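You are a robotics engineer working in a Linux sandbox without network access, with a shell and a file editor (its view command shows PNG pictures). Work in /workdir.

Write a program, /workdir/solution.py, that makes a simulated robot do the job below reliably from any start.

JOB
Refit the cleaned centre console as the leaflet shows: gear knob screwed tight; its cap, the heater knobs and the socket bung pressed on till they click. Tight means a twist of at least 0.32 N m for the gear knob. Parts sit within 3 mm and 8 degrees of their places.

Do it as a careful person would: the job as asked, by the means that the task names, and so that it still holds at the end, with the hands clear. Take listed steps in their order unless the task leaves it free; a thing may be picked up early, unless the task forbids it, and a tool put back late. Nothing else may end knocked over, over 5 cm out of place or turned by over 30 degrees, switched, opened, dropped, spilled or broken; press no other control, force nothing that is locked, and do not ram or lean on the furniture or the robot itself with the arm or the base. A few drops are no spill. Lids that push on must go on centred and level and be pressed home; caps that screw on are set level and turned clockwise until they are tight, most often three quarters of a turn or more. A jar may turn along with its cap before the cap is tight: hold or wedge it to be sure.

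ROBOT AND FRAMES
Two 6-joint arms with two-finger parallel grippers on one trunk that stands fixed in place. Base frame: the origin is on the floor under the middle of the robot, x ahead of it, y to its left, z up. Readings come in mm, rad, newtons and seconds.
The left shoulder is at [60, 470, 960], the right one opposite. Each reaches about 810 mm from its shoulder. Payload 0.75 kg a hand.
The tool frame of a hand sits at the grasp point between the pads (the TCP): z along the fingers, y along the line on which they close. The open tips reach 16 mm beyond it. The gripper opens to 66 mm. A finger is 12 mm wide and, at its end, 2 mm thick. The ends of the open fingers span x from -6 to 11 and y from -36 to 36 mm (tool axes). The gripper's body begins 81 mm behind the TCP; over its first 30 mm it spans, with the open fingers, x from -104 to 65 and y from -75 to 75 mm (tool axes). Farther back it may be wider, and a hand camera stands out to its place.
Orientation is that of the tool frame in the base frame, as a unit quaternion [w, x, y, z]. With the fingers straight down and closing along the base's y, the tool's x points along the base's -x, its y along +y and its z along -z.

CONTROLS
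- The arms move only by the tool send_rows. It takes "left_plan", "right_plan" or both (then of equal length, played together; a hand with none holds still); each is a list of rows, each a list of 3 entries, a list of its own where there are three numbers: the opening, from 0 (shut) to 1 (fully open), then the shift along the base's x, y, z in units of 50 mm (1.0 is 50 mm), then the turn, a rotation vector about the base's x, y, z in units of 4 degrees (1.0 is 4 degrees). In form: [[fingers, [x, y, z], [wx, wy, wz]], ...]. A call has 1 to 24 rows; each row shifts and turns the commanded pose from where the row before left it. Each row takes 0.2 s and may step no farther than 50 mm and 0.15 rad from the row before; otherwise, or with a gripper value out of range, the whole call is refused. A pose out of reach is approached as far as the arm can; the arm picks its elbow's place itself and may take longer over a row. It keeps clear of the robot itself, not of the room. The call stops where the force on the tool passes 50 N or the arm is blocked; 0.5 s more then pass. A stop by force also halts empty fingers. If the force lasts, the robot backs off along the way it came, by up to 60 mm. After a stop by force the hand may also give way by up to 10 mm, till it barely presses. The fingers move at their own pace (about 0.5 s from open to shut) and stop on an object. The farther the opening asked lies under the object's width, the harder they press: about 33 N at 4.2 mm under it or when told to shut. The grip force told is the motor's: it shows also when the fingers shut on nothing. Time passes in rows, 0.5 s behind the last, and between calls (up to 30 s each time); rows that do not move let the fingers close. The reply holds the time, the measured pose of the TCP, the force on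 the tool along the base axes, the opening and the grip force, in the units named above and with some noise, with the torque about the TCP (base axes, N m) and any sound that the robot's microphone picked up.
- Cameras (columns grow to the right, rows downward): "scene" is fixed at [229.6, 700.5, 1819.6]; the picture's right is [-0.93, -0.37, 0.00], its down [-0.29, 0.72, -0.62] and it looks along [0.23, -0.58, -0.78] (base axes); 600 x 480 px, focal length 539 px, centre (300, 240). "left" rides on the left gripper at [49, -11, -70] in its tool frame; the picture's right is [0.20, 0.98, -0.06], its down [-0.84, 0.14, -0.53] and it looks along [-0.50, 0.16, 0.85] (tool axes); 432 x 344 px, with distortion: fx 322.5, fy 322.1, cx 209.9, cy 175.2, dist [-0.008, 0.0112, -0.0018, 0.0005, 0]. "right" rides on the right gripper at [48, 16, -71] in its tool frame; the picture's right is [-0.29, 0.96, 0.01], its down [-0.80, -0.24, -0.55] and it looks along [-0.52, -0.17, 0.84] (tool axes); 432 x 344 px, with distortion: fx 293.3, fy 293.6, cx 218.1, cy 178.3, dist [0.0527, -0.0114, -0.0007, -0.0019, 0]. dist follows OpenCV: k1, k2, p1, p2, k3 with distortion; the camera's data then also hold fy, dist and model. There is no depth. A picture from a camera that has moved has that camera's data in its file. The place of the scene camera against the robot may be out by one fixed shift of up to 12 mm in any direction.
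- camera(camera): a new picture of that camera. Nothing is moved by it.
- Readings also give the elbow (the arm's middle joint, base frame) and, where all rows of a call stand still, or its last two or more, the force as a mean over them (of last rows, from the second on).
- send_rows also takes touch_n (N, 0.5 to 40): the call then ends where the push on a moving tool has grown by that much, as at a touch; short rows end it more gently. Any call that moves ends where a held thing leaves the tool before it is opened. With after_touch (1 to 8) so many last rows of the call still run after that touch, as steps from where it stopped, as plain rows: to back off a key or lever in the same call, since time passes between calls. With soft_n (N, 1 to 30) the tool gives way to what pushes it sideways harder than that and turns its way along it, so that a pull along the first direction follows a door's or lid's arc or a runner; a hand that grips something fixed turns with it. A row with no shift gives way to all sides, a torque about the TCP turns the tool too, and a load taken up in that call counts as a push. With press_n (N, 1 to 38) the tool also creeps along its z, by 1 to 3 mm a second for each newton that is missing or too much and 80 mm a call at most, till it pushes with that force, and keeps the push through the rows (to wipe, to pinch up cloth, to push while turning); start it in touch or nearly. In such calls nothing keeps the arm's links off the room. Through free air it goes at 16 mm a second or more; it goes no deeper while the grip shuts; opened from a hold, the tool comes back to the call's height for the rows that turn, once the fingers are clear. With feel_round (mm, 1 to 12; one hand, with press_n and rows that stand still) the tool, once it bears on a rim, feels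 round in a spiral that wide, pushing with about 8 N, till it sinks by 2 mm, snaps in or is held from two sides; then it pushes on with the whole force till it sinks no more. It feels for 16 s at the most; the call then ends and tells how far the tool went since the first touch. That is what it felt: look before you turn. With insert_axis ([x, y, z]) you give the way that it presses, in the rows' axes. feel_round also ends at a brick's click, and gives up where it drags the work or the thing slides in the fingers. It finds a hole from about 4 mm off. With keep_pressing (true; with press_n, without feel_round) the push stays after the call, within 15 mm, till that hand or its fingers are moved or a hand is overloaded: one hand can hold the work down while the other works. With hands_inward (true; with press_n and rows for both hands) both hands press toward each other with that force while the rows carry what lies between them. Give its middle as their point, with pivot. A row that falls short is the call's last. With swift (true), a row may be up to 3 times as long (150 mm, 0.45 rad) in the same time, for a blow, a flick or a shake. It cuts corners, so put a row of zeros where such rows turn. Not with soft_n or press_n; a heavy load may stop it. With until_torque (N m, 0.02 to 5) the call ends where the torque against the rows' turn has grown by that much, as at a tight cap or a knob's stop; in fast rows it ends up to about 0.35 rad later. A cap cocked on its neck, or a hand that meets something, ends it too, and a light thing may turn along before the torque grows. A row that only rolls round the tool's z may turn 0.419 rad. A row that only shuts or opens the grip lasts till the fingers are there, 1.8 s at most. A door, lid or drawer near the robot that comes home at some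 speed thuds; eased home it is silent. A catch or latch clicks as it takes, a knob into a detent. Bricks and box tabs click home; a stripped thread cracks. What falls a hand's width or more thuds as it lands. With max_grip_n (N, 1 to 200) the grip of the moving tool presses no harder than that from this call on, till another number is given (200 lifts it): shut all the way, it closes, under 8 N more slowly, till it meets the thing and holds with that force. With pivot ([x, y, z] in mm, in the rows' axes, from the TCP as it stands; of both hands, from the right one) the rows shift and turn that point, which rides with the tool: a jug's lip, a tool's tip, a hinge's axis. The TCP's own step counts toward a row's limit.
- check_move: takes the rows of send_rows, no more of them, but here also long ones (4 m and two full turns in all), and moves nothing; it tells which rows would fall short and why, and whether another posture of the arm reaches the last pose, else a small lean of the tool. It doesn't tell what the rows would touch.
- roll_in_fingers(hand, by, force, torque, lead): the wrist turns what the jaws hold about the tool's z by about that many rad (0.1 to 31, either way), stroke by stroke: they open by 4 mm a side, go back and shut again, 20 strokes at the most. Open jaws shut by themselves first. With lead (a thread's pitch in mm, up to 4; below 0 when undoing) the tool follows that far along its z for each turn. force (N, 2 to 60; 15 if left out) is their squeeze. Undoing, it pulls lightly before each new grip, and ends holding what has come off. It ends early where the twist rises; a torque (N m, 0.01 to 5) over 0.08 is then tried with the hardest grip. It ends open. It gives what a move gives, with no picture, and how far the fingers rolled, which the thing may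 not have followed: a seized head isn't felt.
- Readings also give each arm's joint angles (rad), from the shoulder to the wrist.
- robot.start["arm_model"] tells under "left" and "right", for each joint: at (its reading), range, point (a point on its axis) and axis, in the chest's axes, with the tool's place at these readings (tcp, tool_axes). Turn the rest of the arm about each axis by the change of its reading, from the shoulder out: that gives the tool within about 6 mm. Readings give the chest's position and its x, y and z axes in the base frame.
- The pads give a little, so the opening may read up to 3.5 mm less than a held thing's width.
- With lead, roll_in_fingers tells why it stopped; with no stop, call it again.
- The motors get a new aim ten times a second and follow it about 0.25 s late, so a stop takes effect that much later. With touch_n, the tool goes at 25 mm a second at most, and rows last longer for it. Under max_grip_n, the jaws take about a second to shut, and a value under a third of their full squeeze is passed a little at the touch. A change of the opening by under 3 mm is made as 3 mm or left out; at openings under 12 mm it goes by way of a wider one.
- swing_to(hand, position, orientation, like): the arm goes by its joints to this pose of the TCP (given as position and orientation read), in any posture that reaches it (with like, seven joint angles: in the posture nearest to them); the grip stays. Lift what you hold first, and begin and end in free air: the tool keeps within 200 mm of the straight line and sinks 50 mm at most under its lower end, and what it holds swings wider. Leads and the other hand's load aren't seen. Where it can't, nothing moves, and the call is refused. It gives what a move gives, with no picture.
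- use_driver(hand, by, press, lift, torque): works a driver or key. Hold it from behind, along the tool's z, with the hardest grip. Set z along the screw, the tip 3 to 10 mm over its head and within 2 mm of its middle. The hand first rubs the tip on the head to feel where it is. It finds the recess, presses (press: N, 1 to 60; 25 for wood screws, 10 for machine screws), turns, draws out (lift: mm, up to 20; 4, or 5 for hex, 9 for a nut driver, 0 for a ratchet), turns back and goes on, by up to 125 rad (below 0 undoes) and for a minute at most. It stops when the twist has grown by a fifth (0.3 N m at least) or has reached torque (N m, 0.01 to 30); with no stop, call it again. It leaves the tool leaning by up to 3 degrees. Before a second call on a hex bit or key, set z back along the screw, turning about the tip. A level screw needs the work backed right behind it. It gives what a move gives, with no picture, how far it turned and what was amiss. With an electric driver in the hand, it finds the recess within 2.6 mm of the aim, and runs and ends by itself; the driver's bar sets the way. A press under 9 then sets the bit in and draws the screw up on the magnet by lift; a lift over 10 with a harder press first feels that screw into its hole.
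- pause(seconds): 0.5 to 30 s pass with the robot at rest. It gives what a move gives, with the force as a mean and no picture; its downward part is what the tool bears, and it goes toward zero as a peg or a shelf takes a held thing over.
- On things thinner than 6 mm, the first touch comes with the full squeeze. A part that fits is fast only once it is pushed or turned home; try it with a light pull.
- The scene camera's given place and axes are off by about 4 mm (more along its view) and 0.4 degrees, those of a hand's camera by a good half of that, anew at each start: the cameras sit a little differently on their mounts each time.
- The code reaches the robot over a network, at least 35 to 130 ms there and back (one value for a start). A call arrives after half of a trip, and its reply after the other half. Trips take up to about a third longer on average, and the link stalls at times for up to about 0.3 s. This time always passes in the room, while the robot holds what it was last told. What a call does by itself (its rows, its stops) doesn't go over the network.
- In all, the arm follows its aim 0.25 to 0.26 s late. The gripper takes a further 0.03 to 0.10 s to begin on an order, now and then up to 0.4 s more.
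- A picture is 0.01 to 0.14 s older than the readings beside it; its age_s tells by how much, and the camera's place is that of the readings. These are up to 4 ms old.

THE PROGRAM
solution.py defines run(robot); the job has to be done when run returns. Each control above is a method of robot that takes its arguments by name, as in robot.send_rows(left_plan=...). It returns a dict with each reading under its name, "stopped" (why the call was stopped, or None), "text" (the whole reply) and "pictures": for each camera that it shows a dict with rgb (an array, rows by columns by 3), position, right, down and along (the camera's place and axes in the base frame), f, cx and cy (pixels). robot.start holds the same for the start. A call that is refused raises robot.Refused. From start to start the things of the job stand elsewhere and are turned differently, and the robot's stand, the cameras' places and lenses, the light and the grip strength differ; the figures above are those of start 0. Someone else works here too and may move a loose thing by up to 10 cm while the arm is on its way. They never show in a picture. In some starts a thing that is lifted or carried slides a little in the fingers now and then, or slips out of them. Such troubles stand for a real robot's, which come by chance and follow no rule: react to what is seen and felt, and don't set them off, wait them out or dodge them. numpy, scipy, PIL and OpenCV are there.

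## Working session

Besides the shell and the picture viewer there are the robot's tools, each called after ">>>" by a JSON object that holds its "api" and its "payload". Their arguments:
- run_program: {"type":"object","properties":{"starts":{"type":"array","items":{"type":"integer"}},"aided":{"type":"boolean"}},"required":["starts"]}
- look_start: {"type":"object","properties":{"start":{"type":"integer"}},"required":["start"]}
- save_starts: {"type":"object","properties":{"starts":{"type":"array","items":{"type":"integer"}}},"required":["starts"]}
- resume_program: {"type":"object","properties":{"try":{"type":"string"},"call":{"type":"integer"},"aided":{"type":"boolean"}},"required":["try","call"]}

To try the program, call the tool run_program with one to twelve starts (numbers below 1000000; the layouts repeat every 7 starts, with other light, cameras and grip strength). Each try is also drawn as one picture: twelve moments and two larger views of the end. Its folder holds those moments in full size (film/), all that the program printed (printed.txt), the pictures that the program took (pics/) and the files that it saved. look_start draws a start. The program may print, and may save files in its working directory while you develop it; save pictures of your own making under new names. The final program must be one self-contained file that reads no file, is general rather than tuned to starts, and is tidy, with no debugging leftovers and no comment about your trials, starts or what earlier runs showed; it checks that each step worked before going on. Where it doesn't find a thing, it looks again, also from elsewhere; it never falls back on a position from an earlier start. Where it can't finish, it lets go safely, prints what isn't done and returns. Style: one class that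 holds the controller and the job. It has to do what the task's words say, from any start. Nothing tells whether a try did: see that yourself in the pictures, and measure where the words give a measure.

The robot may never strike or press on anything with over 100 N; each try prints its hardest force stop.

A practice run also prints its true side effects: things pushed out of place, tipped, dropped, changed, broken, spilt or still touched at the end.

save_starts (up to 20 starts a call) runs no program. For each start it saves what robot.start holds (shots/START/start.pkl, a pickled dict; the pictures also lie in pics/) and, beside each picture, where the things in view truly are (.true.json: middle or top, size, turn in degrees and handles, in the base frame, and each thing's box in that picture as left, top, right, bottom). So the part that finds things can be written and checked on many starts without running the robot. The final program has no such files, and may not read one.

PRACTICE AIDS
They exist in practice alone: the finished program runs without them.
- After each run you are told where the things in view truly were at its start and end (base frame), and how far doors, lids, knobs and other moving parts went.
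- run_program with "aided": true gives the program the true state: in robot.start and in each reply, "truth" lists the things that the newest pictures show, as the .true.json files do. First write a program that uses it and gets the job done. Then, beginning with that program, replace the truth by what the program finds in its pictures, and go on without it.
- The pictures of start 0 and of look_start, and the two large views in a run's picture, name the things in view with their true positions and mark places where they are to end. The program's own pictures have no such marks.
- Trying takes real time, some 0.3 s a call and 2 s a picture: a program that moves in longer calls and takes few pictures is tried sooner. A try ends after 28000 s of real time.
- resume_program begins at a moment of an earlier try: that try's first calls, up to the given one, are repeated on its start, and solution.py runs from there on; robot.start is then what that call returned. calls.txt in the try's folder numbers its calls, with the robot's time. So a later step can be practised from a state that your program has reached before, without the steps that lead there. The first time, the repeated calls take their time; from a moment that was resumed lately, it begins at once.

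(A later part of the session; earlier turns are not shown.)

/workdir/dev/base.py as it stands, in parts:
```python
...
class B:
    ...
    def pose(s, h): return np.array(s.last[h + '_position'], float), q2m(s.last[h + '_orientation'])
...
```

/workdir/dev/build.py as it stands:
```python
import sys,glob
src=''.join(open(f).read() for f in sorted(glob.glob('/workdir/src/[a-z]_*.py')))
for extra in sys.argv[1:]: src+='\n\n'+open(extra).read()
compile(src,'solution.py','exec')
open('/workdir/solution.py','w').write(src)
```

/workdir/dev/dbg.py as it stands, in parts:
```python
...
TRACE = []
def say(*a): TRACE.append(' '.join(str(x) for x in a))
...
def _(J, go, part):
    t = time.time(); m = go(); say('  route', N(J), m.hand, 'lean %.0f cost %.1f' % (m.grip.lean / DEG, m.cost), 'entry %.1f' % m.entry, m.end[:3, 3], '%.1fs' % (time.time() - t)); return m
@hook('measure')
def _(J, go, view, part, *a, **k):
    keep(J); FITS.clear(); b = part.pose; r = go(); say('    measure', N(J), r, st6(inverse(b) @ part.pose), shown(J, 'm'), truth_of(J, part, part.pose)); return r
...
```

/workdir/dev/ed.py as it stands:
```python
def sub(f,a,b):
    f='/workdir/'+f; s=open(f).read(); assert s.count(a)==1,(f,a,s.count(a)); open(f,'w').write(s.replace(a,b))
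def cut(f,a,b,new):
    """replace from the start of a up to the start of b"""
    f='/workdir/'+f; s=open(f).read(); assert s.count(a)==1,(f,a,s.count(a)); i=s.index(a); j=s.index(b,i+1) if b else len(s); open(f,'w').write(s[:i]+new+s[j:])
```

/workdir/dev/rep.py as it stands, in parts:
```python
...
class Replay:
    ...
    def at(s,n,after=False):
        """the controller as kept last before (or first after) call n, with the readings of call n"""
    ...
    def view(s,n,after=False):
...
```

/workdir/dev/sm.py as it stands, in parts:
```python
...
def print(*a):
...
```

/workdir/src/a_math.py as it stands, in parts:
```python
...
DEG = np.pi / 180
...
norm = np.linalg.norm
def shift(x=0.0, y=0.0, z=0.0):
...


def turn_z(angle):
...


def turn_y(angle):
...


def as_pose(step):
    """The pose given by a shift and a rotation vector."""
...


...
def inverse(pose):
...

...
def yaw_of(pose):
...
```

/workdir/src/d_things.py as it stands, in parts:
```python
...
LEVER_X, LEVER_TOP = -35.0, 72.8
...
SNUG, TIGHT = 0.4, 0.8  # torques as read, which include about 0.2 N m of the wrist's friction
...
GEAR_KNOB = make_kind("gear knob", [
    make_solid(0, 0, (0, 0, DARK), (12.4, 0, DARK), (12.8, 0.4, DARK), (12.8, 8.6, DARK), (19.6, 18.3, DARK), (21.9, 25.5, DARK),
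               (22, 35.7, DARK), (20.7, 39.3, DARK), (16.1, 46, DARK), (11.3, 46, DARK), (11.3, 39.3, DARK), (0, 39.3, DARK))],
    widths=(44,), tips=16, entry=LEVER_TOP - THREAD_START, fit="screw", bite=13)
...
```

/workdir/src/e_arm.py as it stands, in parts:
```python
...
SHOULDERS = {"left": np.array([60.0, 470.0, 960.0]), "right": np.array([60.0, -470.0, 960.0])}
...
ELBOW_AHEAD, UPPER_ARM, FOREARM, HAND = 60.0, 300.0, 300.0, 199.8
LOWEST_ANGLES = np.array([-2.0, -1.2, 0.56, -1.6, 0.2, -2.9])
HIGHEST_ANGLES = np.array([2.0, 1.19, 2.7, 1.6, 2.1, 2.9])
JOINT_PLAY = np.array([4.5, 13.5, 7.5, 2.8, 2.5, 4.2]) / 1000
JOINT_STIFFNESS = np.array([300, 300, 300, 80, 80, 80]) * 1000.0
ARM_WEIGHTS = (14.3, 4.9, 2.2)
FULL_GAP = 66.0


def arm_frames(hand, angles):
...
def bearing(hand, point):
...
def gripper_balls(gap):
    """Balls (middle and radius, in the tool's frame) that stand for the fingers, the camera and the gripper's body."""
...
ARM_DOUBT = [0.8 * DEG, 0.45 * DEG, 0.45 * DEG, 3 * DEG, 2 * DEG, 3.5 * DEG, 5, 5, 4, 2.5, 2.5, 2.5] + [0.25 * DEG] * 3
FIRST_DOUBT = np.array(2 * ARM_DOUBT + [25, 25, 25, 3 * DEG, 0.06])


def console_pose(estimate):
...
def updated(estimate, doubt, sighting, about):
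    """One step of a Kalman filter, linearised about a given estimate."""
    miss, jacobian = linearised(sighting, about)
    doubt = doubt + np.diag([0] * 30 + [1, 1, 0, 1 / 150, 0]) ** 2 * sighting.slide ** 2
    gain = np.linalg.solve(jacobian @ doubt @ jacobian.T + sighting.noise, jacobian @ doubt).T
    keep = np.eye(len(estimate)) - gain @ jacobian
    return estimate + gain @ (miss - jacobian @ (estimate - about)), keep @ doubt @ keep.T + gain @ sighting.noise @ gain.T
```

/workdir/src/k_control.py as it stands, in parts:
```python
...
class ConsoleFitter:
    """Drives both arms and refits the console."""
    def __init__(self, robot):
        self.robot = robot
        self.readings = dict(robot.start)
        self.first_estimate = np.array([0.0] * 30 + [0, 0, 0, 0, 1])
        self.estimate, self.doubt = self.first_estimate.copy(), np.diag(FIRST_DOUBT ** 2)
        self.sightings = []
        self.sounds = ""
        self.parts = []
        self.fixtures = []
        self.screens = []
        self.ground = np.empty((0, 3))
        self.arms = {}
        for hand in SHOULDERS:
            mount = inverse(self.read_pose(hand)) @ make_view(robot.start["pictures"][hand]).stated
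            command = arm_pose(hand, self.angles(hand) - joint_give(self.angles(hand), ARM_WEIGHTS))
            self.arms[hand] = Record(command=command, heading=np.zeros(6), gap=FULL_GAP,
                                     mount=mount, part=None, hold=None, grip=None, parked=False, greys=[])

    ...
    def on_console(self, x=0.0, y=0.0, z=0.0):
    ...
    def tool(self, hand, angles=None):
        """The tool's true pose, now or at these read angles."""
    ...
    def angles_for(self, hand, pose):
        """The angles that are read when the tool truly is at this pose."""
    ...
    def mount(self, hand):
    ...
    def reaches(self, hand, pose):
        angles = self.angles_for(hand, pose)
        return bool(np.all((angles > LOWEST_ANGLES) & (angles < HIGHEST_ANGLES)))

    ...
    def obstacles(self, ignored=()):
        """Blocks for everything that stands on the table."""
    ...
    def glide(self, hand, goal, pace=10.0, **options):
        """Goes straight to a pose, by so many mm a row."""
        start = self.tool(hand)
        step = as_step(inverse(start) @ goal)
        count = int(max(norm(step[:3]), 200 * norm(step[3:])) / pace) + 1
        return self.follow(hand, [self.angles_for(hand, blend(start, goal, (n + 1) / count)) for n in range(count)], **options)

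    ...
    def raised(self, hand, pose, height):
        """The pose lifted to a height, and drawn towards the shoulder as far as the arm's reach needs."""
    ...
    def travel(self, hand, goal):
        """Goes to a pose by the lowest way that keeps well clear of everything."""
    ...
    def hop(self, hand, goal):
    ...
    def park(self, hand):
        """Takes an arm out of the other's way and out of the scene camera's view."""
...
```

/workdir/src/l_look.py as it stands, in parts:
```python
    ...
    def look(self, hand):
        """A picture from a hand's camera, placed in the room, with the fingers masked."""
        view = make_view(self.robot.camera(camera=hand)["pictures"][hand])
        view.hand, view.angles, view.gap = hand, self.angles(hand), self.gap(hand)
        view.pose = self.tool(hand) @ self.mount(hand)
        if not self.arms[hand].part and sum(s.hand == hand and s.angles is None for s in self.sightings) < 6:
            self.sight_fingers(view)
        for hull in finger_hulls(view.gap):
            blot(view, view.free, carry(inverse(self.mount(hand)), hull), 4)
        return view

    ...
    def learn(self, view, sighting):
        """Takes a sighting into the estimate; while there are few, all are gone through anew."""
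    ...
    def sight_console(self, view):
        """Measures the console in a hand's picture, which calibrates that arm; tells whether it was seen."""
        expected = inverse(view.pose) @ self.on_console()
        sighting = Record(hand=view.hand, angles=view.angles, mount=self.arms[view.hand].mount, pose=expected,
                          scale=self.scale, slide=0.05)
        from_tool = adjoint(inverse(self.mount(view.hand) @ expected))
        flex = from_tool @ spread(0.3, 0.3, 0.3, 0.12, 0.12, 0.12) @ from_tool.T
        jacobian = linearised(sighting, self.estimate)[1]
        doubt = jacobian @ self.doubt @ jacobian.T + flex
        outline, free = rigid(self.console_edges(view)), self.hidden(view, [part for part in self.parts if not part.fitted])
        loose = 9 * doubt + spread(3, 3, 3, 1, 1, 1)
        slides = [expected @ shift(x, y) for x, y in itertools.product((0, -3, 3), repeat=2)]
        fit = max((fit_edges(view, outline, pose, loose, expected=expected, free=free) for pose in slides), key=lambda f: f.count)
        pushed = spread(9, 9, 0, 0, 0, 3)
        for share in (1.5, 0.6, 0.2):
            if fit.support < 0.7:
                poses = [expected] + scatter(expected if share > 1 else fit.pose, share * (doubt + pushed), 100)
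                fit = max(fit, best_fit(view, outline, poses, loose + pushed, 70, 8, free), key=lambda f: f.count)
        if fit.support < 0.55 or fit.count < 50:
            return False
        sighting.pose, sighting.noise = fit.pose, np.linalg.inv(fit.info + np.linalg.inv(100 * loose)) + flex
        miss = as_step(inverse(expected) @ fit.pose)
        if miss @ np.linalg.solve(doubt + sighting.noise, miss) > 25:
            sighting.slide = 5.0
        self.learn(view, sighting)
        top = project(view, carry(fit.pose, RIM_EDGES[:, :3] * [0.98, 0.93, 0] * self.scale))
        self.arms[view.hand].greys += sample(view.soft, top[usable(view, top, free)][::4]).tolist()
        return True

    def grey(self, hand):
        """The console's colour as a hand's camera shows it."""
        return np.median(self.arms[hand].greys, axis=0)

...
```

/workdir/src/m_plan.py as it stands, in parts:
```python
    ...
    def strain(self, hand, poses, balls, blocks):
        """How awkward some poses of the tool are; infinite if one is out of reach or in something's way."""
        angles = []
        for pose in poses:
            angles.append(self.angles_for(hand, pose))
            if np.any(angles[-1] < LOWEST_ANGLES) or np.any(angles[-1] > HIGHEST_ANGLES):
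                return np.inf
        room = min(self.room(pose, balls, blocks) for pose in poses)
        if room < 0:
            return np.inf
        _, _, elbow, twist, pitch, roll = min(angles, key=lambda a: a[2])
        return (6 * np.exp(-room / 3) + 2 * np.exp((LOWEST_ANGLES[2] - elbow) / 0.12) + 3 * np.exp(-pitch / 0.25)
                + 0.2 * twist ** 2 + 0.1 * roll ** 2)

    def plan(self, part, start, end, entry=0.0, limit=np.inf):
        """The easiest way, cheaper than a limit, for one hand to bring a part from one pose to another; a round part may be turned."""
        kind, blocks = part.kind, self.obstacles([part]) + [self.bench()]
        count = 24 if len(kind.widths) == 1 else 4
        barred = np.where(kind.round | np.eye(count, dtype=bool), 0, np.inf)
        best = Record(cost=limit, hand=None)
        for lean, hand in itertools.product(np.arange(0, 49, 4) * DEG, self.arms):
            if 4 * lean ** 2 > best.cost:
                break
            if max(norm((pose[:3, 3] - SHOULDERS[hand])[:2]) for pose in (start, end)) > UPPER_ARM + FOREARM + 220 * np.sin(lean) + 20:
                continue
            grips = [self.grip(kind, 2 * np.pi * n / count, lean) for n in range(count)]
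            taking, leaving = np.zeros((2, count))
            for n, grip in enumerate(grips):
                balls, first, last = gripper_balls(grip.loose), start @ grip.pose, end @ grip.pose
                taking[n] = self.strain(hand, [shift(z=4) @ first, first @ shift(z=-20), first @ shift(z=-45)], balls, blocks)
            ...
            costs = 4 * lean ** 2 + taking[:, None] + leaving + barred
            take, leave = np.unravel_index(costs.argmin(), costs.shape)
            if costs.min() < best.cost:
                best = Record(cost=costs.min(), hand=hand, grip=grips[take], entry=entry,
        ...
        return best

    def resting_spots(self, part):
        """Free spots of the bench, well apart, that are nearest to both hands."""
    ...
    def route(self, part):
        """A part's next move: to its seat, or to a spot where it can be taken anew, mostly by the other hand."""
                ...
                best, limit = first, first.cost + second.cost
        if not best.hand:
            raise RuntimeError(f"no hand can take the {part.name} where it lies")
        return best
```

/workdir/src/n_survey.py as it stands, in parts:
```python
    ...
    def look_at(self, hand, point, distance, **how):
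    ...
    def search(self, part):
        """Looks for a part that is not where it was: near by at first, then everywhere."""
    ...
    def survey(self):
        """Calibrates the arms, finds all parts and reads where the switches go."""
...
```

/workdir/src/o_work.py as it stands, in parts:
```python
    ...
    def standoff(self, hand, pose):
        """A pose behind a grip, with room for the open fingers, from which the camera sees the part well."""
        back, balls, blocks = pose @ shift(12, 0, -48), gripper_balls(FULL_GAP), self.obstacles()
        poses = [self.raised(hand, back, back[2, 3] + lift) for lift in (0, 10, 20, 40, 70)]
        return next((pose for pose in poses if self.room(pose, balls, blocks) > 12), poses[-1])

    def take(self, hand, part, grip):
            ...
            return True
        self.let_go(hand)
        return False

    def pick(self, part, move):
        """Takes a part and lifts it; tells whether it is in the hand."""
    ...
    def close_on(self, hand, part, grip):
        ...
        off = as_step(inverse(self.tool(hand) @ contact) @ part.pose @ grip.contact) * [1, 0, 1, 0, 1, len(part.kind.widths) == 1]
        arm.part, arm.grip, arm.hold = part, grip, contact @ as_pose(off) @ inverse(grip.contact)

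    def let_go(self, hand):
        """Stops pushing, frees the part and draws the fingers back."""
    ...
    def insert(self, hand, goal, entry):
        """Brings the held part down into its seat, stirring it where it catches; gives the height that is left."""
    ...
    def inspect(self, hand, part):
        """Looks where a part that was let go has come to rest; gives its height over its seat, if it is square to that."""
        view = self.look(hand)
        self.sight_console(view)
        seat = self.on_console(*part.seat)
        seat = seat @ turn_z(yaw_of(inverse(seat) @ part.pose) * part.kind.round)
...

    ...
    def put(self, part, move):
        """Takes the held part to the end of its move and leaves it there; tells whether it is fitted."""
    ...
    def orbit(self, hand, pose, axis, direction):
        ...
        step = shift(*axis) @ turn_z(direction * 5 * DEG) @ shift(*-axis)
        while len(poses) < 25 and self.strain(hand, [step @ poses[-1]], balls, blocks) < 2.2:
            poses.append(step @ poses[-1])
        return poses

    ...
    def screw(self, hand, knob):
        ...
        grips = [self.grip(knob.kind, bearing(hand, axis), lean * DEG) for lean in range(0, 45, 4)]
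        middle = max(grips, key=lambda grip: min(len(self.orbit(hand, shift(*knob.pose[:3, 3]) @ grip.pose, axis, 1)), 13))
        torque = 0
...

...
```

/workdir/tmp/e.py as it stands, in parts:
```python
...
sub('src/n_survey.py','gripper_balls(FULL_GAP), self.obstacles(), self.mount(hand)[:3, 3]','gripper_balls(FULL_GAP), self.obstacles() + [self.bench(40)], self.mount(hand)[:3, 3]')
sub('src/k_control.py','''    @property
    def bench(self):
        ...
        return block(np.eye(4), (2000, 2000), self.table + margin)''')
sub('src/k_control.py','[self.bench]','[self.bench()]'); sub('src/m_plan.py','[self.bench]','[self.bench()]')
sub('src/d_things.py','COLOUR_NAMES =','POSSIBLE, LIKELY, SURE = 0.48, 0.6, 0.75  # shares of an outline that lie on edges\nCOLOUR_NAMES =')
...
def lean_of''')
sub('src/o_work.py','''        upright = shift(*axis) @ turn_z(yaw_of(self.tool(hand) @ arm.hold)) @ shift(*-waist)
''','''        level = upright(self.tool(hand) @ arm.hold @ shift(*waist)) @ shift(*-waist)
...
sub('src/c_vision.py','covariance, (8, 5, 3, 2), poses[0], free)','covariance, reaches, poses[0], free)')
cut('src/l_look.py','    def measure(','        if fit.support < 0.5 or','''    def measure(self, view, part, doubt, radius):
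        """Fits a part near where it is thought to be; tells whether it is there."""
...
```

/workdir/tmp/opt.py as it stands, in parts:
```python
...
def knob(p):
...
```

```bash
cd /workdir; cp -r src tmp/src_v2; python - <<'E'
import sys; sys.path.insert(0,'dev')
from ed import *
sub('src/e_arm.py','''LOWEST_ANGLES = np.array([-2.0, -1.2, 0.56, -1.6, 0.2, -2.9])
HIGHEST_ANGLES = np.array([2.0, 1.19, 2.7, 1.6, 2.1, 2.9])
''','''LOWEST_ANGLES = np.array([-2.0, -1.2, 0.56, -1.6, 0.1, -2.9])
HIGHEST_ANGLES = np.array([2.0, 1.21, 2.7, 1.6, 2.1, 2.9])
''')
sub('src/m_plan.py','''        _, _, elbow, twist, pitch, roll = min(angles, key=lambda a: a[2])
        return (6 * np.exp(-room / 3) + 2 * np.exp((LOWEST_ANGLES[2] - elbow) / 0.12) + 3 * np.exp(-pitch / 0.25)
                + 0.2 * twist ** 2 + 0.1 * roll ** 2)
''','''        _, shoulder, elbow, twist, pitch, roll = min(angles, key=lambda a: a[2])
        return (6 * np.exp(-room / 3) + 4 * np.exp((shoulder - HIGHEST_ANGLES[1]) / 0.015)
                + 2 * np.exp((LOWEST_ANGLES[2] - elbow) / 0.12) + 3 * np.exp(-pitch / 0.25) + 0.2 * twist ** 2 + 0.1 * roll ** 2)
''')
cut('src/m_plan.py','        for lean, hand in itertools.product(np.arange(0, 49, 4)','            take, leave = np','''        for lean, hand in itertools.product(LEANS, self.arms):
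            toll = 4 * lean ** 2 + 12 * lean ** 4 * (entry > 0 and kind.fit == "click")
            distance = max(norm((pose[:3, 3] - SHOULDERS[hand])[:2]) for pose in (start, end))
            if toll > best.cost or distance > UPPER_ARM + FOREARM + 220 * np.sin(lean) + 20:
                continue
            radial = (bearing(hand, start[:3, 3]) - yaw_of(start)) * (count > 4)
            grips = [self.grip(kind, radial + 2 * np.pi * n / count, lean) for n in range(count)]
            taking, leaving = np.zeros((2, count))
            for n, grip in enumerate(grips):
                balls, first, last = gripper_balls(grip.loose), start @ grip.pose, end @ grip.pose
                taking[n] = self.strain(hand, [shift(z=4) @ first, first @ shift(z=-15), first @ shift(z=-30)], balls, blocks)
                leaving[n] = self.strain(hand, [shift(z=4) @ last, shift(z=entry + 12) @ last, last @ shift(z=-30)], balls, blocks)
            costs = toll + taking[:, None] + leaving + barred
''')
sub('src/e_arm.py','FULL_GAP = 66.0\n','FULL_GAP = 66.0\nLEANS = np.r_[0:44:4, 44:57:2] * DEG\n')
sub('src/m_plan.py','''        if not best.hand:
            raise RuntimeError(f"no hand can take the {part.name} where it lies")
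''','')
# standoff keeps the wrist bent
sub('src/o_work.py','''        back, balls, blocks = pose @ shift(12, 0, -48), gripper_balls(FULL_GAP), self.obstacles()
''','''        back, balls, blocks = pose @ shift(12, 0, -48), gripper_balls(FULL_GAP), self.obstacles()
        back = back @ turn_y(-max(0.25 - self.angles_for(hand, back)[4], 0) / 2)
''')
sub('src/k_control.py','''        angles = self.angles_for(hand, pose)
        return bool(np.all((angles > LOWEST_ANGLES) & (angles < HIGHEST_ANGLES)))''','''        angles = self.angles_for(hand, pose)
        return bool(np.all((angles > LOWEST_ANGLES) & (angles < HIGHEST_ANGLES - 0.02)))''')
# console sliding
sub('src/k_control.py','        self.sightings = []\n','        self.sightings = []\n        self.slide = 0.0\n')
sub('src/l_look.py','scale=self.scale, slide=0.05)','scale=self.scale, slide=self.slide + 0.05)')
sub('src/l_look.py','doubt = jacobian @ self.doubt @ jacobian.T + flex','doubt = jacobian @ (self.doubt + SLIDING * self.slide ** 2) @ jacobian.T + flex')
sub('src/l_look.py','''            sighting.slide = 5.0
        self.learn(view, sighting)
''','''            sighting.slide += 5.0
        self.slide = 0.0
        self.learn(view, sighting)
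''')
sub('src/e_arm.py','doubt + np.diag([0] * 30 + [1, 1, 0, 1 / 150, 0]) ** 2 * sighting.slide ** 2','doubt + SLIDING * sighting.slide ** 2')
sub('src/e_arm.py','3 * DEG, 0.06])\n','3 * DEG, 0.06])\nSLIDING = np.diag([0] * 30 + [1, 1, 0, 1 / 150, 0]) ** 2\n')
sub('src/l_look.py','''    def grey(self, hand):''','''    def watch_console(self, view):
        """Measures the console in a picture or, failing that, from farther off, after which the hand comes back."""
        hand = view.hand
        if self.sight_console(view):
            return
        for x, turn in ((0, 0), (100, 25), (-100, -25)):
            self.slide += 10
            if self.sight_console(self.look_at(hand, self.on_console(x)[:3, 3], 280, turn=turn)):
                self.travel(hand, self.tool(hand, view.angles))
                view.pose = self.tool(hand, view.angles) @ self.mount(hand)
                return
        raise RuntimeError("the console could no longer be seen")

    def grey(self, hand):''')
sub('src/l_look.py','''        if not self.arms[hand].part and sum(s.hand == hand and s.angles is None for s in self.sightings) < 6:
''','''        if self.arms[hand].part:
            self.arms[hand].part.pose = self.tool(hand) @ self.arms[hand].hold
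        elif sum(s.hand == hand and s.angles is None for s in self.sightings) < 6:
''')
sub('src/o_work.py','''        view = self.look(hand)
        self.sight_console(view)
''','''        view = self.look(hand)
        self.watch_console(view)
''')
sub('src/o_work.py','''            self.sight_console(view)
            left =''','''            self.watch_console(view)
            left =''')
E
python dev/build.py dev/dbg.py
cat > tmp/a.py <<'E'
import sys; sys.path.insert(0,'dev')
from rep import *
np.set_printoptions(precision=2)
R=Replay('025_start4'); J=R.at(380)
b=[p for p in J.parts if p.name=='socket bung'][0]
for d in (0,5,10,15):
    b.pose=shift(5*(d>0),-2*(d>0))@b.pose
    try: m=J.route(b); print(S.TRACE[-1]); g=b.pose@m.grip.pose; print(J.angles_for('left',g),J.angles_for('left',J.standoff('left',g)))
    except Exception as e: print(e)
for f in ['025_start7','025_start8','025_start2','025_start3','025_start4','025_start5','023_start6']:
    J=Replay(f).at(300); axis=J.on_console(LEVER_X,0,63)[:3,3]
    for hand in J.arms:
        out=[]
        for lean in range(0,45,4):
            g=J.grip(GEAR_KNOB,bearing(hand,axis),lean*DEG); st=[J.strain(hand,[shift(*axis)@turn_z(a*DEG)@g.pose],gripper_balls(66),J.fixtures) for a in (0,15,30,45,60)]
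            if st[0]<9: out.append('%d:'%lean+'/'.join('%.1f'%s for s in st if s<9))
        if out: print(f,hand,'%.0f'%norm((axis-SHOULDERS[hand])[:2]),*out)
E
python tmp/a.py
```

```text
  route 380 left lean 50 cost 5.1 entry 0.0 [390.    40.   742.91] 2.1s
[-0.37  1.18  0.79  0.04  0.31 -0.01] [-0.37  0.94  1.23  0.1   0.04 -0.07]
  route 380 left lean 52 cost 6.1 entry 0.0 [390.    40.   742.91] 2.0s
[-0.37  1.19  0.78  0.04  0.27 -0.02] [-0.37  0.96  1.24  3.1   0.04 -3.08]
  route 380 left lean 54 cost 8.4 entry 0.0 [390.    40.   742.91] 2.0s
[-0.37  1.21  0.76  0.04  0.23 -0.02] [-0.37  0.98  1.25  3.15  0.12 -3.12]
'types.SimpleNamespace' object has no attribute 'grip'
025_start7 left 695 36:0.7/1.1 40:0.4/0.5/1.7 44:0.4/0.4/0.7
025_start7 right 650 24:0.4/0.6/1.6 28:0.2/0.2/0.5 32:0.2/0.2/0.3/1.1 36:0.2/0.3/0.3/0.6 40:0.4/0.4/0.3/0.5 44:0.6/0.5/0.4/0.5
025_start8 left 709 36:1.6 40:0.6/0.8 44:0.5/0.5/1.5
025_start8 right 584 4:0.4/0.4/0.5/0.6/0.9 8:0.1/0.2/0.2/0.3/0.5 12:0.1/0.1/0.1/0.2/0.4 16:0.1/0.1/0.1/0.2/0.3 20:0.1/0.1/0.1/0.2/0.3 24:0.1/0.1/0.2/0.2/0.3 28:0.2/0.2/0.2/0.2/0.3 32:0.3/0.3/0.3/0.3/0.3 36:0.5/0.4/0.4/0.4/0.4 40:0.8/0.6/0.5/0.4/0.4 44:1.2/0.9/0.6/0.5/0.5
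025_start2 left 719 40:1.9 44:0.7/1.0
025_start2 right 683 32:0.7/1.0 36:0.3/0.4/1.2 40:0.3/0.3/0.6 44:0.5/0.4/0.5
025_start3 right 568 0:0.6/0.6/0.6/0.6/0.6 4:0.2/0.2/0.2/0.3/0.4 8:0.1/0.1/0.1/0.2/0.3 12:0.1/0.1/0.1/0.1/0.2 16:0.1/0.1/0.1/0.1/0.2 20:0.1/0.1/0.1/0.2/0.2 24:0.1/0.1/0.2/0.2/0.3 28:0.2/0.2/0.2/0.2/0.3 32:0.4/0.3/0.3/0.3/0.3 36:0.6/0.5/0.4/0.4/0.4 40:0.9/0.8/0.5/0.4/0.4 44:1.5/1.1/0.7/0.5/0.5
025_start4 left 649 20:1.6 24:0.4/0.5/1.3 28:0.2/0.2/0.4 32:0.2/0.2/0.3/0.9 36:0.3/0.3/0.3/0.5 40:0.4/0.4/0.3/0.4 44:0.7/0.6/0.4/0.4
025_start4 right 683 32:0.6/0.8 36:0.3/0.4/1.0 40:0.3/0.3/0.5 44:0.5/0.4/0.4/2.2
025_start5 left 636 16:1.0/1.3 20:0.3/0.3/0.6 24:0.1/0.2/0.3/0.8 28:0.1/0.1/0.2/0.4 32:0.2/0.2/0.2/0.3/1.6 36:0.3/0.3/0.3/0.3/1.0 40:0.5/0.4/0.4/0.3/0.7 44:0.8/0.7/0.5/0.4/0.6
025_start5 right 649 20:0.9/1.3 24:0.3/0.4/0.8 28:0.2/0.2/0.4/1.5 32:0.2/0.2/0.3/0.7 36:0.3/0.3/0.3/0.5 40:0.5/0.4/0.4/0.4 44:0.8/0.6/0.5/0.4/1.7
023_start6 left 658 24:1.0/1.4 28:0.3/0.4/1.1 32:0.2/0.2/0.4 36:0.2/0.2/0.3/1.1 40:0.4/0.3/0.3/0.7 44:0.6/0.5/0.4/0.5
023_start6 right 658 24:0.5/0.7/1.8 28:0.2/0.3/0.6 32:0.2/0.2/0.3/1.2 36:0.3/0.3/0.3/0.6 40:0.5/0.5/0.4/0.5 44:0.9/0.7/0.5/0.5
```

```bash
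cd /workdir; sed -i 's/back @ turn_y(-max(0.25/back @ turn_y(max(0.25/' src/o_work.py; for s in 7 8 3; do echo == $s; grep -c "    turn" runs/025_start$s/trace.txt;  grep "    turn" runs/025_start$s/trace.txt | sed -n '1,3p;10,11p' ; grep "    turn" runs/025_start$s/trace.txt | tail -2; done
```

```text
== 7
25
    turn 734 -45 [ 0.4 -0.8 68.6] [-12. -15.  -1.] [11, 16, 16] 45.9
    turn 751 -110 [ 0.6 -0.9 68.2] [ -7. -12.   1.] [19, 13, 8, 11, 13, 13, 14, 20] 45.0
    turn 768 -110 [ 0.6 -0.7 67.9] [ -7. -14.   2.] [18, 16, 12, 11, 10, 12, 14, 16] 45.0
    turn 865 -110 [ 0.2 -0.7 64.9] [ -7. -12.   5.] [16, 16, 13, 10, 12, 1, 13, 13] 45.9
    turn 878 -110 [ 0.1 -0.7 64. ] [-10. -14.   4.] [19, 15, 13, 10, 15, 10, 11, 14] 45.9
    turn 1048 -115 [ 0.  -0.3 58.2] [ -8. -14.   4.] [17, 17, 14, 10, 11, 12, 14, 20] 45.9
    turn 1058 -39 [ 0.9 -0.4 58.1] [10.  4.  2.] [16, 46, 73, 108] 45.9
== 8
21
    turn 669 -30 [ 0.3  0.8 67.7] [-12. -17.   1.] [20, 21] 41.4
    turn 686 -120 [-0.3  0.1 66.9] [-1. -2.  6.] [18, 12, 17, 15, 12, 16, 15, 18] 42.0
    turn 699 -120 [-0.   0.4 66.6] [-4. -5.  3.] [15, 14, 17, 15, 16, 15, 14, 16] 42.0
    turn 791 -120 [-0.2  1.1 63.2] [-16. -16.   1.] [17, 15, 14, 14, 16, 14, 19, 18] 41.7
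    turn 804 -120 [-0.5  0.8 62.9] [-16. -16.   2.] [13, 14, 15, 15, 16, 13, 16, 19] 42.0
    turn 921 -120 [ 0.1  0.6 58. ] [-11. -10.   3.] [16, 16, 19, 12, 16, 13, 15, 14] 42.0
    turn 930 -38 [-0.5  0.5 57.5] [18. 11.  2.] [18, 56, 78, 107] 41.7
== 3
20
    turn 960 -115 [-0.4  2.3 66.7] [-15. -11.   2.] [13, 11, 14, 14, 14, 14, 17, 16] 39.9
    turn 974 -119 [-0.8  2.5 65.9] [3. 1. 0.] [13, 11, 13, 13, 14, 15, 12, 17] 39.9
    turn 989 -120 [-1.1  1.1 65.5] [1. 0. 0.] [13, 13, 11, 11, 14, 14, 15, 12] 39.5
    turn 1086 -119 [-0.1 -1.2 62. ] [17. 10.  1.] [14, 15, 16, 13, 12, 13, 15, 11] 39.9
    turn 1099 -119 [ 0.6 -2.5 61.7] [18. 11.  2.] [15, 12, 16, 16, 13, 16, 13, 15] 40.1
    turn 1210 -119 [ 0.9 -2.8 57.7] [18. 10.  2.] [16, 14, 13, 14, 12, 17, 13, 30] 39.5
    turn 1216 -13 [ 0.2 -3.3 57.8] [-15. -11.   2.] [90] 39.7
```

```bash
cd /workdir; python - <<'E'
import sys; sys.path.insert(0,'dev')
from ed import *
sub('src/o_work.py','''        while len(poses) < 25 and self.strain(hand, [step @ poses[-1]], balls, blocks) < 2.2:
''','''        limit = min(self.strain(hand, poses, balls, blocks), 3) + 0.6
        while len(poses) < 25 and self.strain(hand, [step @ poses[-1]], balls, blocks) < limit:
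''')
sub('src/o_work.py','axis, 1)), 13))','axis, 1)), 10))')
cut('src/o_work.py','''        self.let_go(hand)
        return self.inspect(hand, knob) < 3''',None,'''        drift = (knob.pose[:3, 3] - axis)[:2]
        self.estimate[30:32] += drift
        self.slide += 1 + norm(drift) / 2
        self.let_go(hand)
        proud = self.inspect(hand, knob)
        if proud < 3 and torque >= TIGHT or proud > 9:
            return proud < 3
        raise RuntimeError("the gear knob would not screw down tight")

    # ------------------------------------------------------------ the job

    def make_room(self, part):
        """Sets the loose part that stands next to this one down elsewhere."""
        others = [other for other in self.parts if other is not part and not other.fitted and not other.lost]
        for other in sorted(others, key=lambda other: norm((other.pose - part.pose)[:3, 3])):
            for spot in self.resting_spots(other) if norm((other.pose - part.pose)[:3, 3]) < 120 else []:
                move = self.plan(other, other.pose, shift(*spot) @ turn_z(yaw_of(other.pose)))
                if move.hand and norm(spot - part.pose[:3, 3]) > 120:
                    return self.pick(other, move) and self.put(other, move)
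        raise RuntimeError(f"no hand can take the {part.name} where it lies")

    def fit_part(self, part):
        """Brings a part to its seat, with a few more tries where something goes wrong."""
        for _ in range(9):
            if part.lost:
                self.search(part)
            move = self.route(part)
            if not move.hand:
                self.make_room(part)
            elif self.pick(part, move) and self.put(part, move):
                part.fitted = True
                return
        raise RuntimeError(f"the {part.name} would not go home")

    def withdraw(self, hand):
        """Puts back what a hand still holds and takes the arm out of the way."""
        arm = self.arms[hand]
        if arm.part:
            self.hop(hand, self.raised(hand, arm.origin, arm.origin[2, 3] + 15))
            self.insert(hand, arm.origin, 0)
            self.let_go(hand)
        self.park(hand)

    def refit(self):
        """Does the leaflet's steps in their order, as far as they can be done."""
        try:
            self.survey()
            for part in self.parts:
                self.fit_part(part)
        except (RuntimeError, self.robot.Refused) as reason:
            left = [part.name for part in self.parts if not part.fitted] or ["all parts"]
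            print(f"Stopped because {reason}. Not fitted: {', '.join(left)}.")
        for hand in self.arms:
            self.withdraw(hand)


def run(robot):
    ConsoleFitter(robot).refit()
''')
sub('src/o_work.py','''        start = self.tool(hand)
        if self.glide(hand, self.raised(hand, start, start[2, 3] + 20))''','''        start = self.arms[hand].origin
        if self.glide(hand, self.raised(hand, start, start[2, 3] + 20))''')
sub('src/o_work.py','''        arm.part, arm.grip, arm.hold = part, grip, contact @ as_pose(off) @ inverse(grip.contact)
''','''        arm.part, arm.grip, arm.origin = part, grip, self.tool(hand)
        arm.hold = contact @ as_pose(off) @ inverse(grip.contact)
''')
sub('src/k_control.py','''gap=FULL_GAP,
                                     mount=mount, part=None, hold=None, grip=None, parked=False, greys=[])''','''gap=FULL_GAP, mount=mount, greys=[],
                                     part=None, hold=None, grip=None, origin=None, parked=False)''')
sub('dev/dbg.py',"t = time.time(); m = go(); say('  route'","t = time.time(); m = go()\n    if not m.hand: say('NOTE noroute'); return m\n    say('  route'")
E
python dev/build.py dev/dbg.py; python tmp/a.py | head -7
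```

```text
  route 380 left lean 50 cost 5.1 entry 0.0 [390.    40.   742.91] 2.5s
[-0.37  1.18  0.79  0.04  0.31 -0.01] [-0.37  0.96  1.14  0.04  0.24 -0.02]
  route 380 left lean 52 cost 6.1 entry 0.0 [390.    40.   742.91] 2.3s
[-0.37  1.19  0.78  0.04  0.27 -0.02] [-0.37  0.97  1.12  0.04  0.23 -0.02]
  route 380 left lean 54 cost 8.4 entry 0.0 [390.    40.   742.91] 2.3s
[-0.37  1.21  0.76  0.04  0.23 -0.02] [-0.37  0.99  1.1   0.04  0.22 -0.02]
NOTE noroute
```

>>> {"api": "run_program", "payload": {"starts": [2,3,4,5,13,14,15], "aided": true}}

```text
start 2: the program ran to its end; ended at 1642 s after 1197 calls; force stops 0; side effects: none; picture: runs/026_start2/film.png
truly, at the start (base frame, mm): centre console middle [584.0, -61.0, 803.0], turned -88.0 degrees; red switch middle [415.0, 225.0, 755.0], turned -100.0 degrees; blue switch middle [364.0, 31.0, 755.0], turned -50.0 degrees; white switch middle [478.0, 332.0, 755.0], turned -52.0 degrees; orange switch middle [317.0, 90.0, 755.0], turned -109.0 degrees; yellow switch middle [420.0, 319.0, 755.0], turned -87.0 degrees; green switch middle [309.0, 242.0, 755.0], turned -79.0 degrees; cup liner middle [477.0, -387.0, 766.0], turned -85.0 degrees; cup liner middle [543.0, -533.0, 766.0], turned -80.0 degrees; coin holder middle [662.0, -495.0, 756.0], turned -74.0 degrees; gear gaiter middle [602.0, -405.0, 769.0], turned -73.0 degrees; gaiter collar middle [681.0, 296.0, 746.0], turned -103.0 degrees; gear knob middle [743.0, -304.0, 765.0], turned -68.0 degrees; knob cap middle [673.0, -346.0, 749.0], turned -90.0 degrees; heater knob middle [557.0, 239.0, 751.0], turned -44.0 degrees; heater knob middle [475.0, 240.0, 751.0], turned -80.0 degrees
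truly, at the end (base frame, mm): centre console middle [588.0, -58.0, 803.0], turned -88.0 degrees; red switch middle [541.0, 59.0, 787.0], turned -88.0 degrees; blue switch middle [585.0, 60.0, 787.0], turned -88.0 degrees; orange switch middle [546.0, -104.0, 787.0], turned -88.0 degrees; yellow switch middle [590.0, -103.0, 787.0], turned -89.0 degrees; green switch middle [634.0, -101.0, 787.0], turned -88.0 degrees; cup liner middle [632.0, -168.0, 776.0], turned 5.0 degrees; cup liner middle [551.0, -170.0, 776.0], turned -37.0 degrees; coin holder middle [594.0, -237.0, 786.0], turned -89.0 degrees; gear gaiter middle [587.0, -21.0, 811.0], turned -89.0 degrees; gaiter collar middle [587.0, -21.0, 844.0], turned -81.0 degrees; gear knob middle [587.0, -21.0, 880.0], turned 8.0 degrees; knob cap middle [673.0, -346.0, 749.0], turned -90.0 degrees; heater knob middle [637.0, 121.0, 799.0], turned 15.0 degrees; heater knob middle [531.0, 118.0, 799.0], turned -96.0 degrees; socket bung middle [584.0, 119.0, 788.0], turned -104.0 degrees
Stopped because the gear knob was not found. Not fitted: gear knob, knob cap.
real 1530s

start 3: the program ran to its end; ended at 1719 s after 1266 calls; force stops 0; side effects: none; picture: runs/026_start3/film.png
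truly, at the start (base frame, mm): centre console middle [522.0, -181.0, 791.0], turned -97.0 degrees; red switch middle [495.0, 214.0, 748.0], turned -105.0 degrees; blue switch middle [420.0, 96.0, 748.0], turned -105.0 degrees; green switch middle [418.0, 150.0, 748.0], turned -90.0 degrees; orange switch middle [513.0, 101.0, 748.0], turned -92.0 degrees; yellow switch middle [481.0, 318.0, 748.0], turned -94.0 degrees; white switch middle [617.0, 313.0, 748.0], turned -129.0 degrees; cup liner middle [369.0, -329.0, 758.0], turned -71.0 degrees; cup liner middle [361.0, -418.0, 758.0], turned -81.0 degrees; coin holder middle [512.0, -556.0, 749.0], turned -101.0 degrees; gear gaiter middle [470.0, -457.0, 761.0], turned -87.0 degrees; gaiter collar middle [740.0, 256.0, 740.0], turned -99.0 degrees; gear knob middle [625.0, -442.0, 757.0], turned -112.0 degrees; knob cap middle [726.0, -423.0, 742.0], turned -79.0 degrees; heater knob middle [550.0, 194.0, 745.0], turned -93.0 degrees; heater knob middle [550.0, 248.0, 745.0], turned -77.0 degrees
truly, at the end (base frame, mm): centre console middle [508.0, -182.0, 791.0], turned -101.0 degrees; red switch middle [489.0, -70.0, 777.0], turned -101.0 degrees; blue switch middle [528.0, -78.0, 777.0], turned -101.0 degrees; green switch middle [568.0, -85.0, 777.0], turned -101.0 degrees; orange switch middle [462.0, -213.0, 777.0], turned -101.0 degrees; yellow switch middle [501.0, -221.0, 777.0], turned -101.0 degrees; white switch middle [540.0, -228.0, 777.0], turned -101.0 degrees; cup liner middle [455.0, -273.0, 767.0], turned -75.0 degrees; cup liner middle [525.0, -286.0, 767.0], turned -70.0 degrees; coin holder middle [479.0, -341.0, 776.0], turned -101.0 degrees; gear gaiter middle [515.0, -149.0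, 798.0], turned -101.0 degrees; gaiter collar middle [515.0, -149.0, 828.0], turned -102.0 degrees; gear knob middle [514.0, -149.0, 855.0], turned 146.0 degrees; knob cap middle [514.0, -149.0, 878.0], turned -38.0 degrees; heater knob middle [585.0, -34.0, 788.0], turned 173.0 degrees; heater knob middle [492.0, -17.0, 788.0], turned -171.0 degrees
real 1831s

start 4: the program ran to its end; ended at 1456 s after 1043 calls; force stops 0; side effects: none; picture: runs/026_start4/film.png
truly, at the start (base frame, mm): centre console middle [521.0, -13.0, 800.0], turned -101.0 degrees; red switch middle [483.0, 301.0, 755.0], turned -80.0 degrees; blue switch middle [365.0, 231.0, 755.0], turned -118.0 degrees; green switch middle [384.0, 312.0, 755.0], turned -123.0 degrees; orange switch middle [415.0, 217.0, 755.0], turned -96.0 degrees; white switch middle [503.0, 344.0, 755.0], turned -81.0 degrees; yellow switch middle [414.0, 414.0, 755.0], turned -79.0 degrees; cup liner middle [493.0, -314.0, 766.0], turned -74.0 degrees; cup liner middle [506.0, -438.0, 766.0], turned -46.0 degrees; coin holder middle [619.0, -435.0, 756.0], turned -90.0 degrees; gear gaiter middle [587.0, -311.0, 769.0], turned -81.0 degrees; gaiter collar middle [647.0, 392.0, 747.0], turned -94.0 degrees; gear knob middle [686.0, -283.0, 765.0], turned -115.0 degrees; knob cap middle [675.0, -363.0, 750.0], turned -101.0 degrees; heater knob middle [678.0, 161.0, 752.0], turned -48.0 degrees; heater knob middle [586.0, 262.0, 752.0], turned -66.0 degrees
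truly, at the end (base frame, mm): centre console middle [539.0, -37.0, 800.0], turned -103.0 degrees; red switch middle [522.0, 78.0, 785.0], turned -103.0 degrees; green switch middle [602.0, 60.0, 785.0], turned -103.0 degrees; orange switch middle [490.0, -67.0, 785.0], turned -103.0 degrees; white switch middle [530.0, -76.0, 785.0], turned -103.0 degrees; yellow switch middle [569.0, -85.0, 785.0], turned 77.0 degrees; cup liner middle [480.0, -127.0, 774.0], turned -60.0 degrees; cup liner middle [552.0, -144.0, 774.0], turned -18.0 degrees; coin holder middle [502.0, -197.0, 784.0], turned -103.0 degrees; gear gaiter middle [546.0, -3.0, 806.0], turned -103.0 degrees; gaiter collar middle [546.0, -3.0, 837.0], turned -83.0 degrees; gear knob middle [546.0, -4.0, 872.0], turned 54.0 degrees; knob cap middle [675.0, -363.0, 750.0], turned -101.0 degrees; heater knob middle [621.0, 111.0, 796.0], turned -96.0 degrees; heater knob middle [527.0, 133.0, 796.0], turned -83.0 degrees
Stopped because the gear knob was not found. Not fitted: gear knob, knob cap.
real 1379s

start 5: the program ran to its end; ended at 1575 s after 1155 calls; force stops 1, the hardest at 51 N; side effects: console knob was turned back after it was tightened; picture: runs/026_start5/film.png
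truly, at the start (base frame, mm): centre console middle [497.0, -20.0, 805.0], turned -91.0 degrees; red switch middle [423.0, 317.0, 761.0], turned -93.0 degrees; blue switch middle [360.0, 195.0, 761.0], turned -85.0 degrees; green switch middle [377.0, 373.0, 761.0], turned -73.0 degrees; orange switch middle [449.0, 256.0, 761.0], turned -83.0 degrees; white switch middle [461.0, 412.0, 761.0], turned -102.0 degrees; yellow switch middle [384.0, 453.0, 761.0], turned -110.0 degrees; cup liner middle [435.0, -297.0, 771.0], turned -97.0 degrees; cup liner middle [437.0, -403.0, 771.0], turned -79.0 degrees; coin holder middle [589.0, -416.0, 762.0], turned -103.0 degrees; gear gaiter middle [558.0, -323.0, 774.0], turned -76.0 degrees; gaiter collar middle [619.0, 451.0, 753.0], turned -57.0 degrees; gear knob middle [665.0, -291.0, 770.0], turned -88.0 degrees; knob cap middle [733.0, -366.0, 755.0], turned -99.0 degrees; heater knob middle [541.0, 326.0, 758.0], turned -88.0 degrees; heater knob middle [541.0, 407.0, 758.0], turned -66.0 degrees
truly, at the end (base frame, mm): centre console middle [503.0, -26.0, 805.0], turned -92.0 degrees; red switch middle [467.0, 84.0, 791.0], turned -92.0 degrees; green switch middle [548.0, 81.0, 791.0], turned -92.0 degrees; orange switch middle [461.0, -65.0, 791.0], turned -92.0 degrees; white switch middle [502.0, -67.0, 791.0], turned -92.0 degrees; yellow switch middle [542.0, -68.0, 791.0], turned -92.0 degrees; cup liner middle [535.0, -130.0, 780.0], turned -83.0 degrees; cup liner middle [462.0, -126.0, 780.0], turned -50.0 degrees; coin holder middle [497.0, -190.0, 790.0], turned -92.0 degrees; gear gaiter middle [505.0, 8.0, 812.0], turned -92.0 degrees; gaiter collar middle [505.0, 8.0, 843.0], turned -153.0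 degrees; gear knob middle [504.0, 8.0, 875.0], turned 38.0 degrees; knob cap middle [733.0, -366.0, 755.0], turned -99.0 degrees; heater knob middle [558.0, 135.0, 802.0], turned -106.0 degrees; heater knob middle [461.0, 139.0, 802.0], turned -98.0 degrees
Stopped because the gear knob was not found. Not fitted: gear knob, knob cap.
real 1404s

start 13: the program ran to its end; ended at 1353 s after 1017 calls; force stops 0; side effects: none; picture: runs/026_start13/film.png
truly, at the start (base frame, mm): centre console middle [533.0, -30.0, 785.0], turned -69.0 degrees; red switch middle [468.0, 206.0, 742.0], turned -73.0 degrees; blue switch middle [380.0, 196.0, 742.0], turned -72.0 degrees; green switch middle [403.0, 279.0, 742.0], turned -90.0 degrees; orange switch middle [320.0, 217.0, 742.0], turned -73.0 degrees; white switch middle [280.0, 336.0, 742.0], turned -113.0 degrees; yellow switch middle [332.0, 343.0, 742.0], turned -44.0 degrees; cup liner middle [410.0, -238.0, 753.0], turned -56.0 degrees; cup liner middle [479.0, -333.0, 753.0], turned -49.0 degrees; coin holder middle [572.0, -411.0, 743.0], turned -46.0 degrees; gear gaiter middle [572.0, -288.0, 755.0], turned -58.0 degrees; gaiter collar middle [668.0, 382.0, 735.0], turned -70.0 degrees; gear knob middle [675.0, -252.0, 752.0], turned -99.0 degrees; knob cap middle [744.0, -391.0, 737.0], turned -107.0 degrees; heater knob middle [523.0, 309.0, 740.0], turned -83.0 degrees; heater knob middle [570.0, 346.0, 740.0], turned -102.0 degrees
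truly, at the end (base frame, mm): centre console middle [542.0, -31.0, 785.0], turned -70.0 degrees; red switch middle [469.0, 54.0, 771.0], turned -70.0 degrees; blue switch middle [507.0, 68.0, 771.0], turned -70.0 degrees; green switch middle [544.0, 81.0, 771.0], turned -70.0 degrees; orange switch middle [518.0, -81.0, 771.0], turned -70.0 degrees; white switch middle [556.0, -68.0, 771.0], turned -70.0 degrees; yellow switch middle [593.0, -54.0, 771.0], turned -70.0 degrees; cup liner middle [542.0, -135.0, 761.0], turned -59.0 degrees; cup liner middle [609.0, -111.0, 762.0], turned -112.0 degrees; coin holder middle [596.0, -180.0, 770.0], turned -70.0 degrees; gear gaiter middle [531.0, 0.0, 792.0], turned -70.0 degrees; gaiter collar middle [531.0, 0.0, 822.0], turned -69.0 degrees; gear knob middle [531.0, 0.0, 850.0], turned -135.0 degrees; knob cap middle [744.0, -391.0, 737.0], turned -107.0 degrees; heater knob middle [532.0, 132.0, 782.0], turned -99.0 degrees; heater knob middle [445.0, 101.0, 782.0], turned -118.0 degrees
Stopped because the gear knob would not screw down tight. Not fitted: gear knob, knob cap.
real 1475s

start 14: the program ran to its end; ended at 1824 s after 1243 calls; force stops 0; side effects: none; picture: runs/026_start14/film.png
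truly, at the start (base frame, mm): centre console middle [547.0, -70.0, 805.0], turned -80.0 degrees; red switch middle [545.0, 271.0, 755.0], turned -105.0 degrees; blue switch middle [446.0, 196.0, 755.0], turned -82.0 degrees; yellow switch middle [451.0, 373.0, 755.0], turned -102.0 degrees; orange switch middle [515.0, 212.0, 755.0], turned -132.0 degrees; green switch middle [519.0, 332.0, 755.0], turned -91.0 degrees; white switch middle [487.0, 259.0, 755.0], turned -85.0 degrees; cup liner middle [488.0, -359.0, 767.0], turned -78.0 degrees; cup liner middle [411.0, -478.0, 767.0], turned -82.0 degrees; coin holder middle [538.0, -497.0, 757.0], turned -74.0 degrees; gear gaiter middle [605.0, -371.0, 771.0], turned -100.0 degrees; gaiter collar middle [746.0, 319.0, 747.0], turned -89.0 degrees; gear knob middle [731.0, -341.0, 766.0], turned -93.0 degrees; knob cap middle [705.0, -502.0, 749.0], turned -100.0 degrees; heater knob middle [642.0, 216.0, 752.0], turned -97.0 degrees; heater knob middle [620.0, 314.0, 752.0], turned -83.0 degrees
truly, at the end (base frame, mm): centre console middle [531.0, -49.0, 805.0], turned -79.0 degrees; red switch middle [464.0, 61.0, 789.0], turned -79.0 degrees; blue switch middle [508.0, 70.0, 789.0], turned -79.0 degrees; yellow switch middle [552.0, 78.0, 789.0], turned -79.0 degrees; orange switch middle [496.0, -102.0, 789.0], turned -79.0 degrees; white switch middle [584.0, -84.0, 789.0], turned -79.0 degrees; cup liner middle [593.0, -152.0, 777.0], turned 14.0 degrees; cup liner middle [514.0, -168.0, 777.0], turned -50.0 degrees; coin holder middle [568.0, -228.0, 788.0], turned -79.0 degrees; gear gaiter middle [524.0, -12.0, 813.0], turned -79.0 degrees; gaiter collar middle [524.0, -12.0, 847.0], turned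 -119.0 degrees; gear knob middle [524.0, -12.0, 882.0], turned -88.0 degrees; knob cap middle [705.0, -502.0, 749.0], turned -100.0 degrees; heater knob middle [549.0, 140.0, 801.0], turned -110.0 degrees; heater knob middle [443.0, 119.0, 801.0], turned -112.0 degrees; socket bung middle [496.0, 129.0, 789.0], turned -8.0 degrees
Stopped because the gear knob was not found. Not fitted: gear knob, knob cap.
real 1641s

start 15: the program ran to its end; ended at 1040 s after 778 calls; force stops 0; side effects: none; picture: runs/026_start15/film.png
truly, at the start (base frame, mm): centre console middle [504.0, -127.0, 789.0], turned -76.0 degrees; red switch middle [351.0, 226.0, 743.0], turned -100.0 degrees; blue switch middle [277.0, 12.0, 743.0], turned -88.0 degrees; yellow switch middle [360.0, 342.0, 743.0], turned -91.0 degrees; orange switch middle [253.0, 59.0, 743.0], turned -126.0 degrees; green switch middle [316.0, 84.0, 743.0], turned -124.0 degrees; white switch middle [307.0, 281.0, 743.0], turned -97.0 degrees; cup liner middle [373.0, -375.0, 754.0], turned -84.0 degrees; cup liner middle [423.0, -473.0, 754.0], turned -51.0 degrees; coin holder middle [608.0, -530.0, 744.0], turned -64.0 degrees; gear gaiter middle [548.0, -406.0, 757.0], turned -70.0 degrees; gaiter collar middle [599.0, 325.0, 735.0], turned -51.0 degrees; gear knob middle [723.0, -258.0, 753.0], turned -103.0 degrees; knob cap middle [722.0, -393.0, 738.0], turned -93.0 degrees; heater knob middle [429.0, 133.0, 740.0], turned -87.0 degrees; heater knob middle [446.0, 207.0, 740.0], turned -114.0 degrees
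truly, at the end (base frame, mm): centre console middle [481.0, -140.0, 789.0], turned -73.0 degrees; red switch middle [408.0, -47.0, 774.0], turned -73.0 degrees; blue switch middle [448.0, -34.0, 774.0], turned -73.0 degrees; yellow switch middle [487.0, -22.0, 774.0], turned -73.0 degrees; orange switch middle [453.0, -192.0, 774.0], turned -73.0 degrees; green switch middle [493.0, -179.0, 774.0], turned -73.0 degrees; white switch middle [533.0, -167.0, 774.0], turned -73.0 degrees; cup liner middle [476.0, -250.0, 764.0], turned -66.0 degrees; cup liner middle [548.0, -227.0, 763.0], turned -18.0 degrees; coin holder middle [529.0, -299.0, 773.0], turned -73.0 degrees; gear gaiter middle [471.0, -108.0, 795.0], turned -73.0 degrees; gaiter collar middle [470.0, -107.0, 827.0], turned 2.0 degrees; gear knob middle [470.0, -107.0, 861.0], turned 112.0 degrees; knob cap middle [722.0, -393.0, 738.0], turned -93.0 degrees; heater knob middle [384.0, 3.0, 785.0], turned -77.0 degrees; heater knob middle [478.0, 32.0, 785.0], turned -156.0 degrees
Stopped because the gear knob would not screw down tight. Not fitted: gear knob, knob cap.
real 1023s
```

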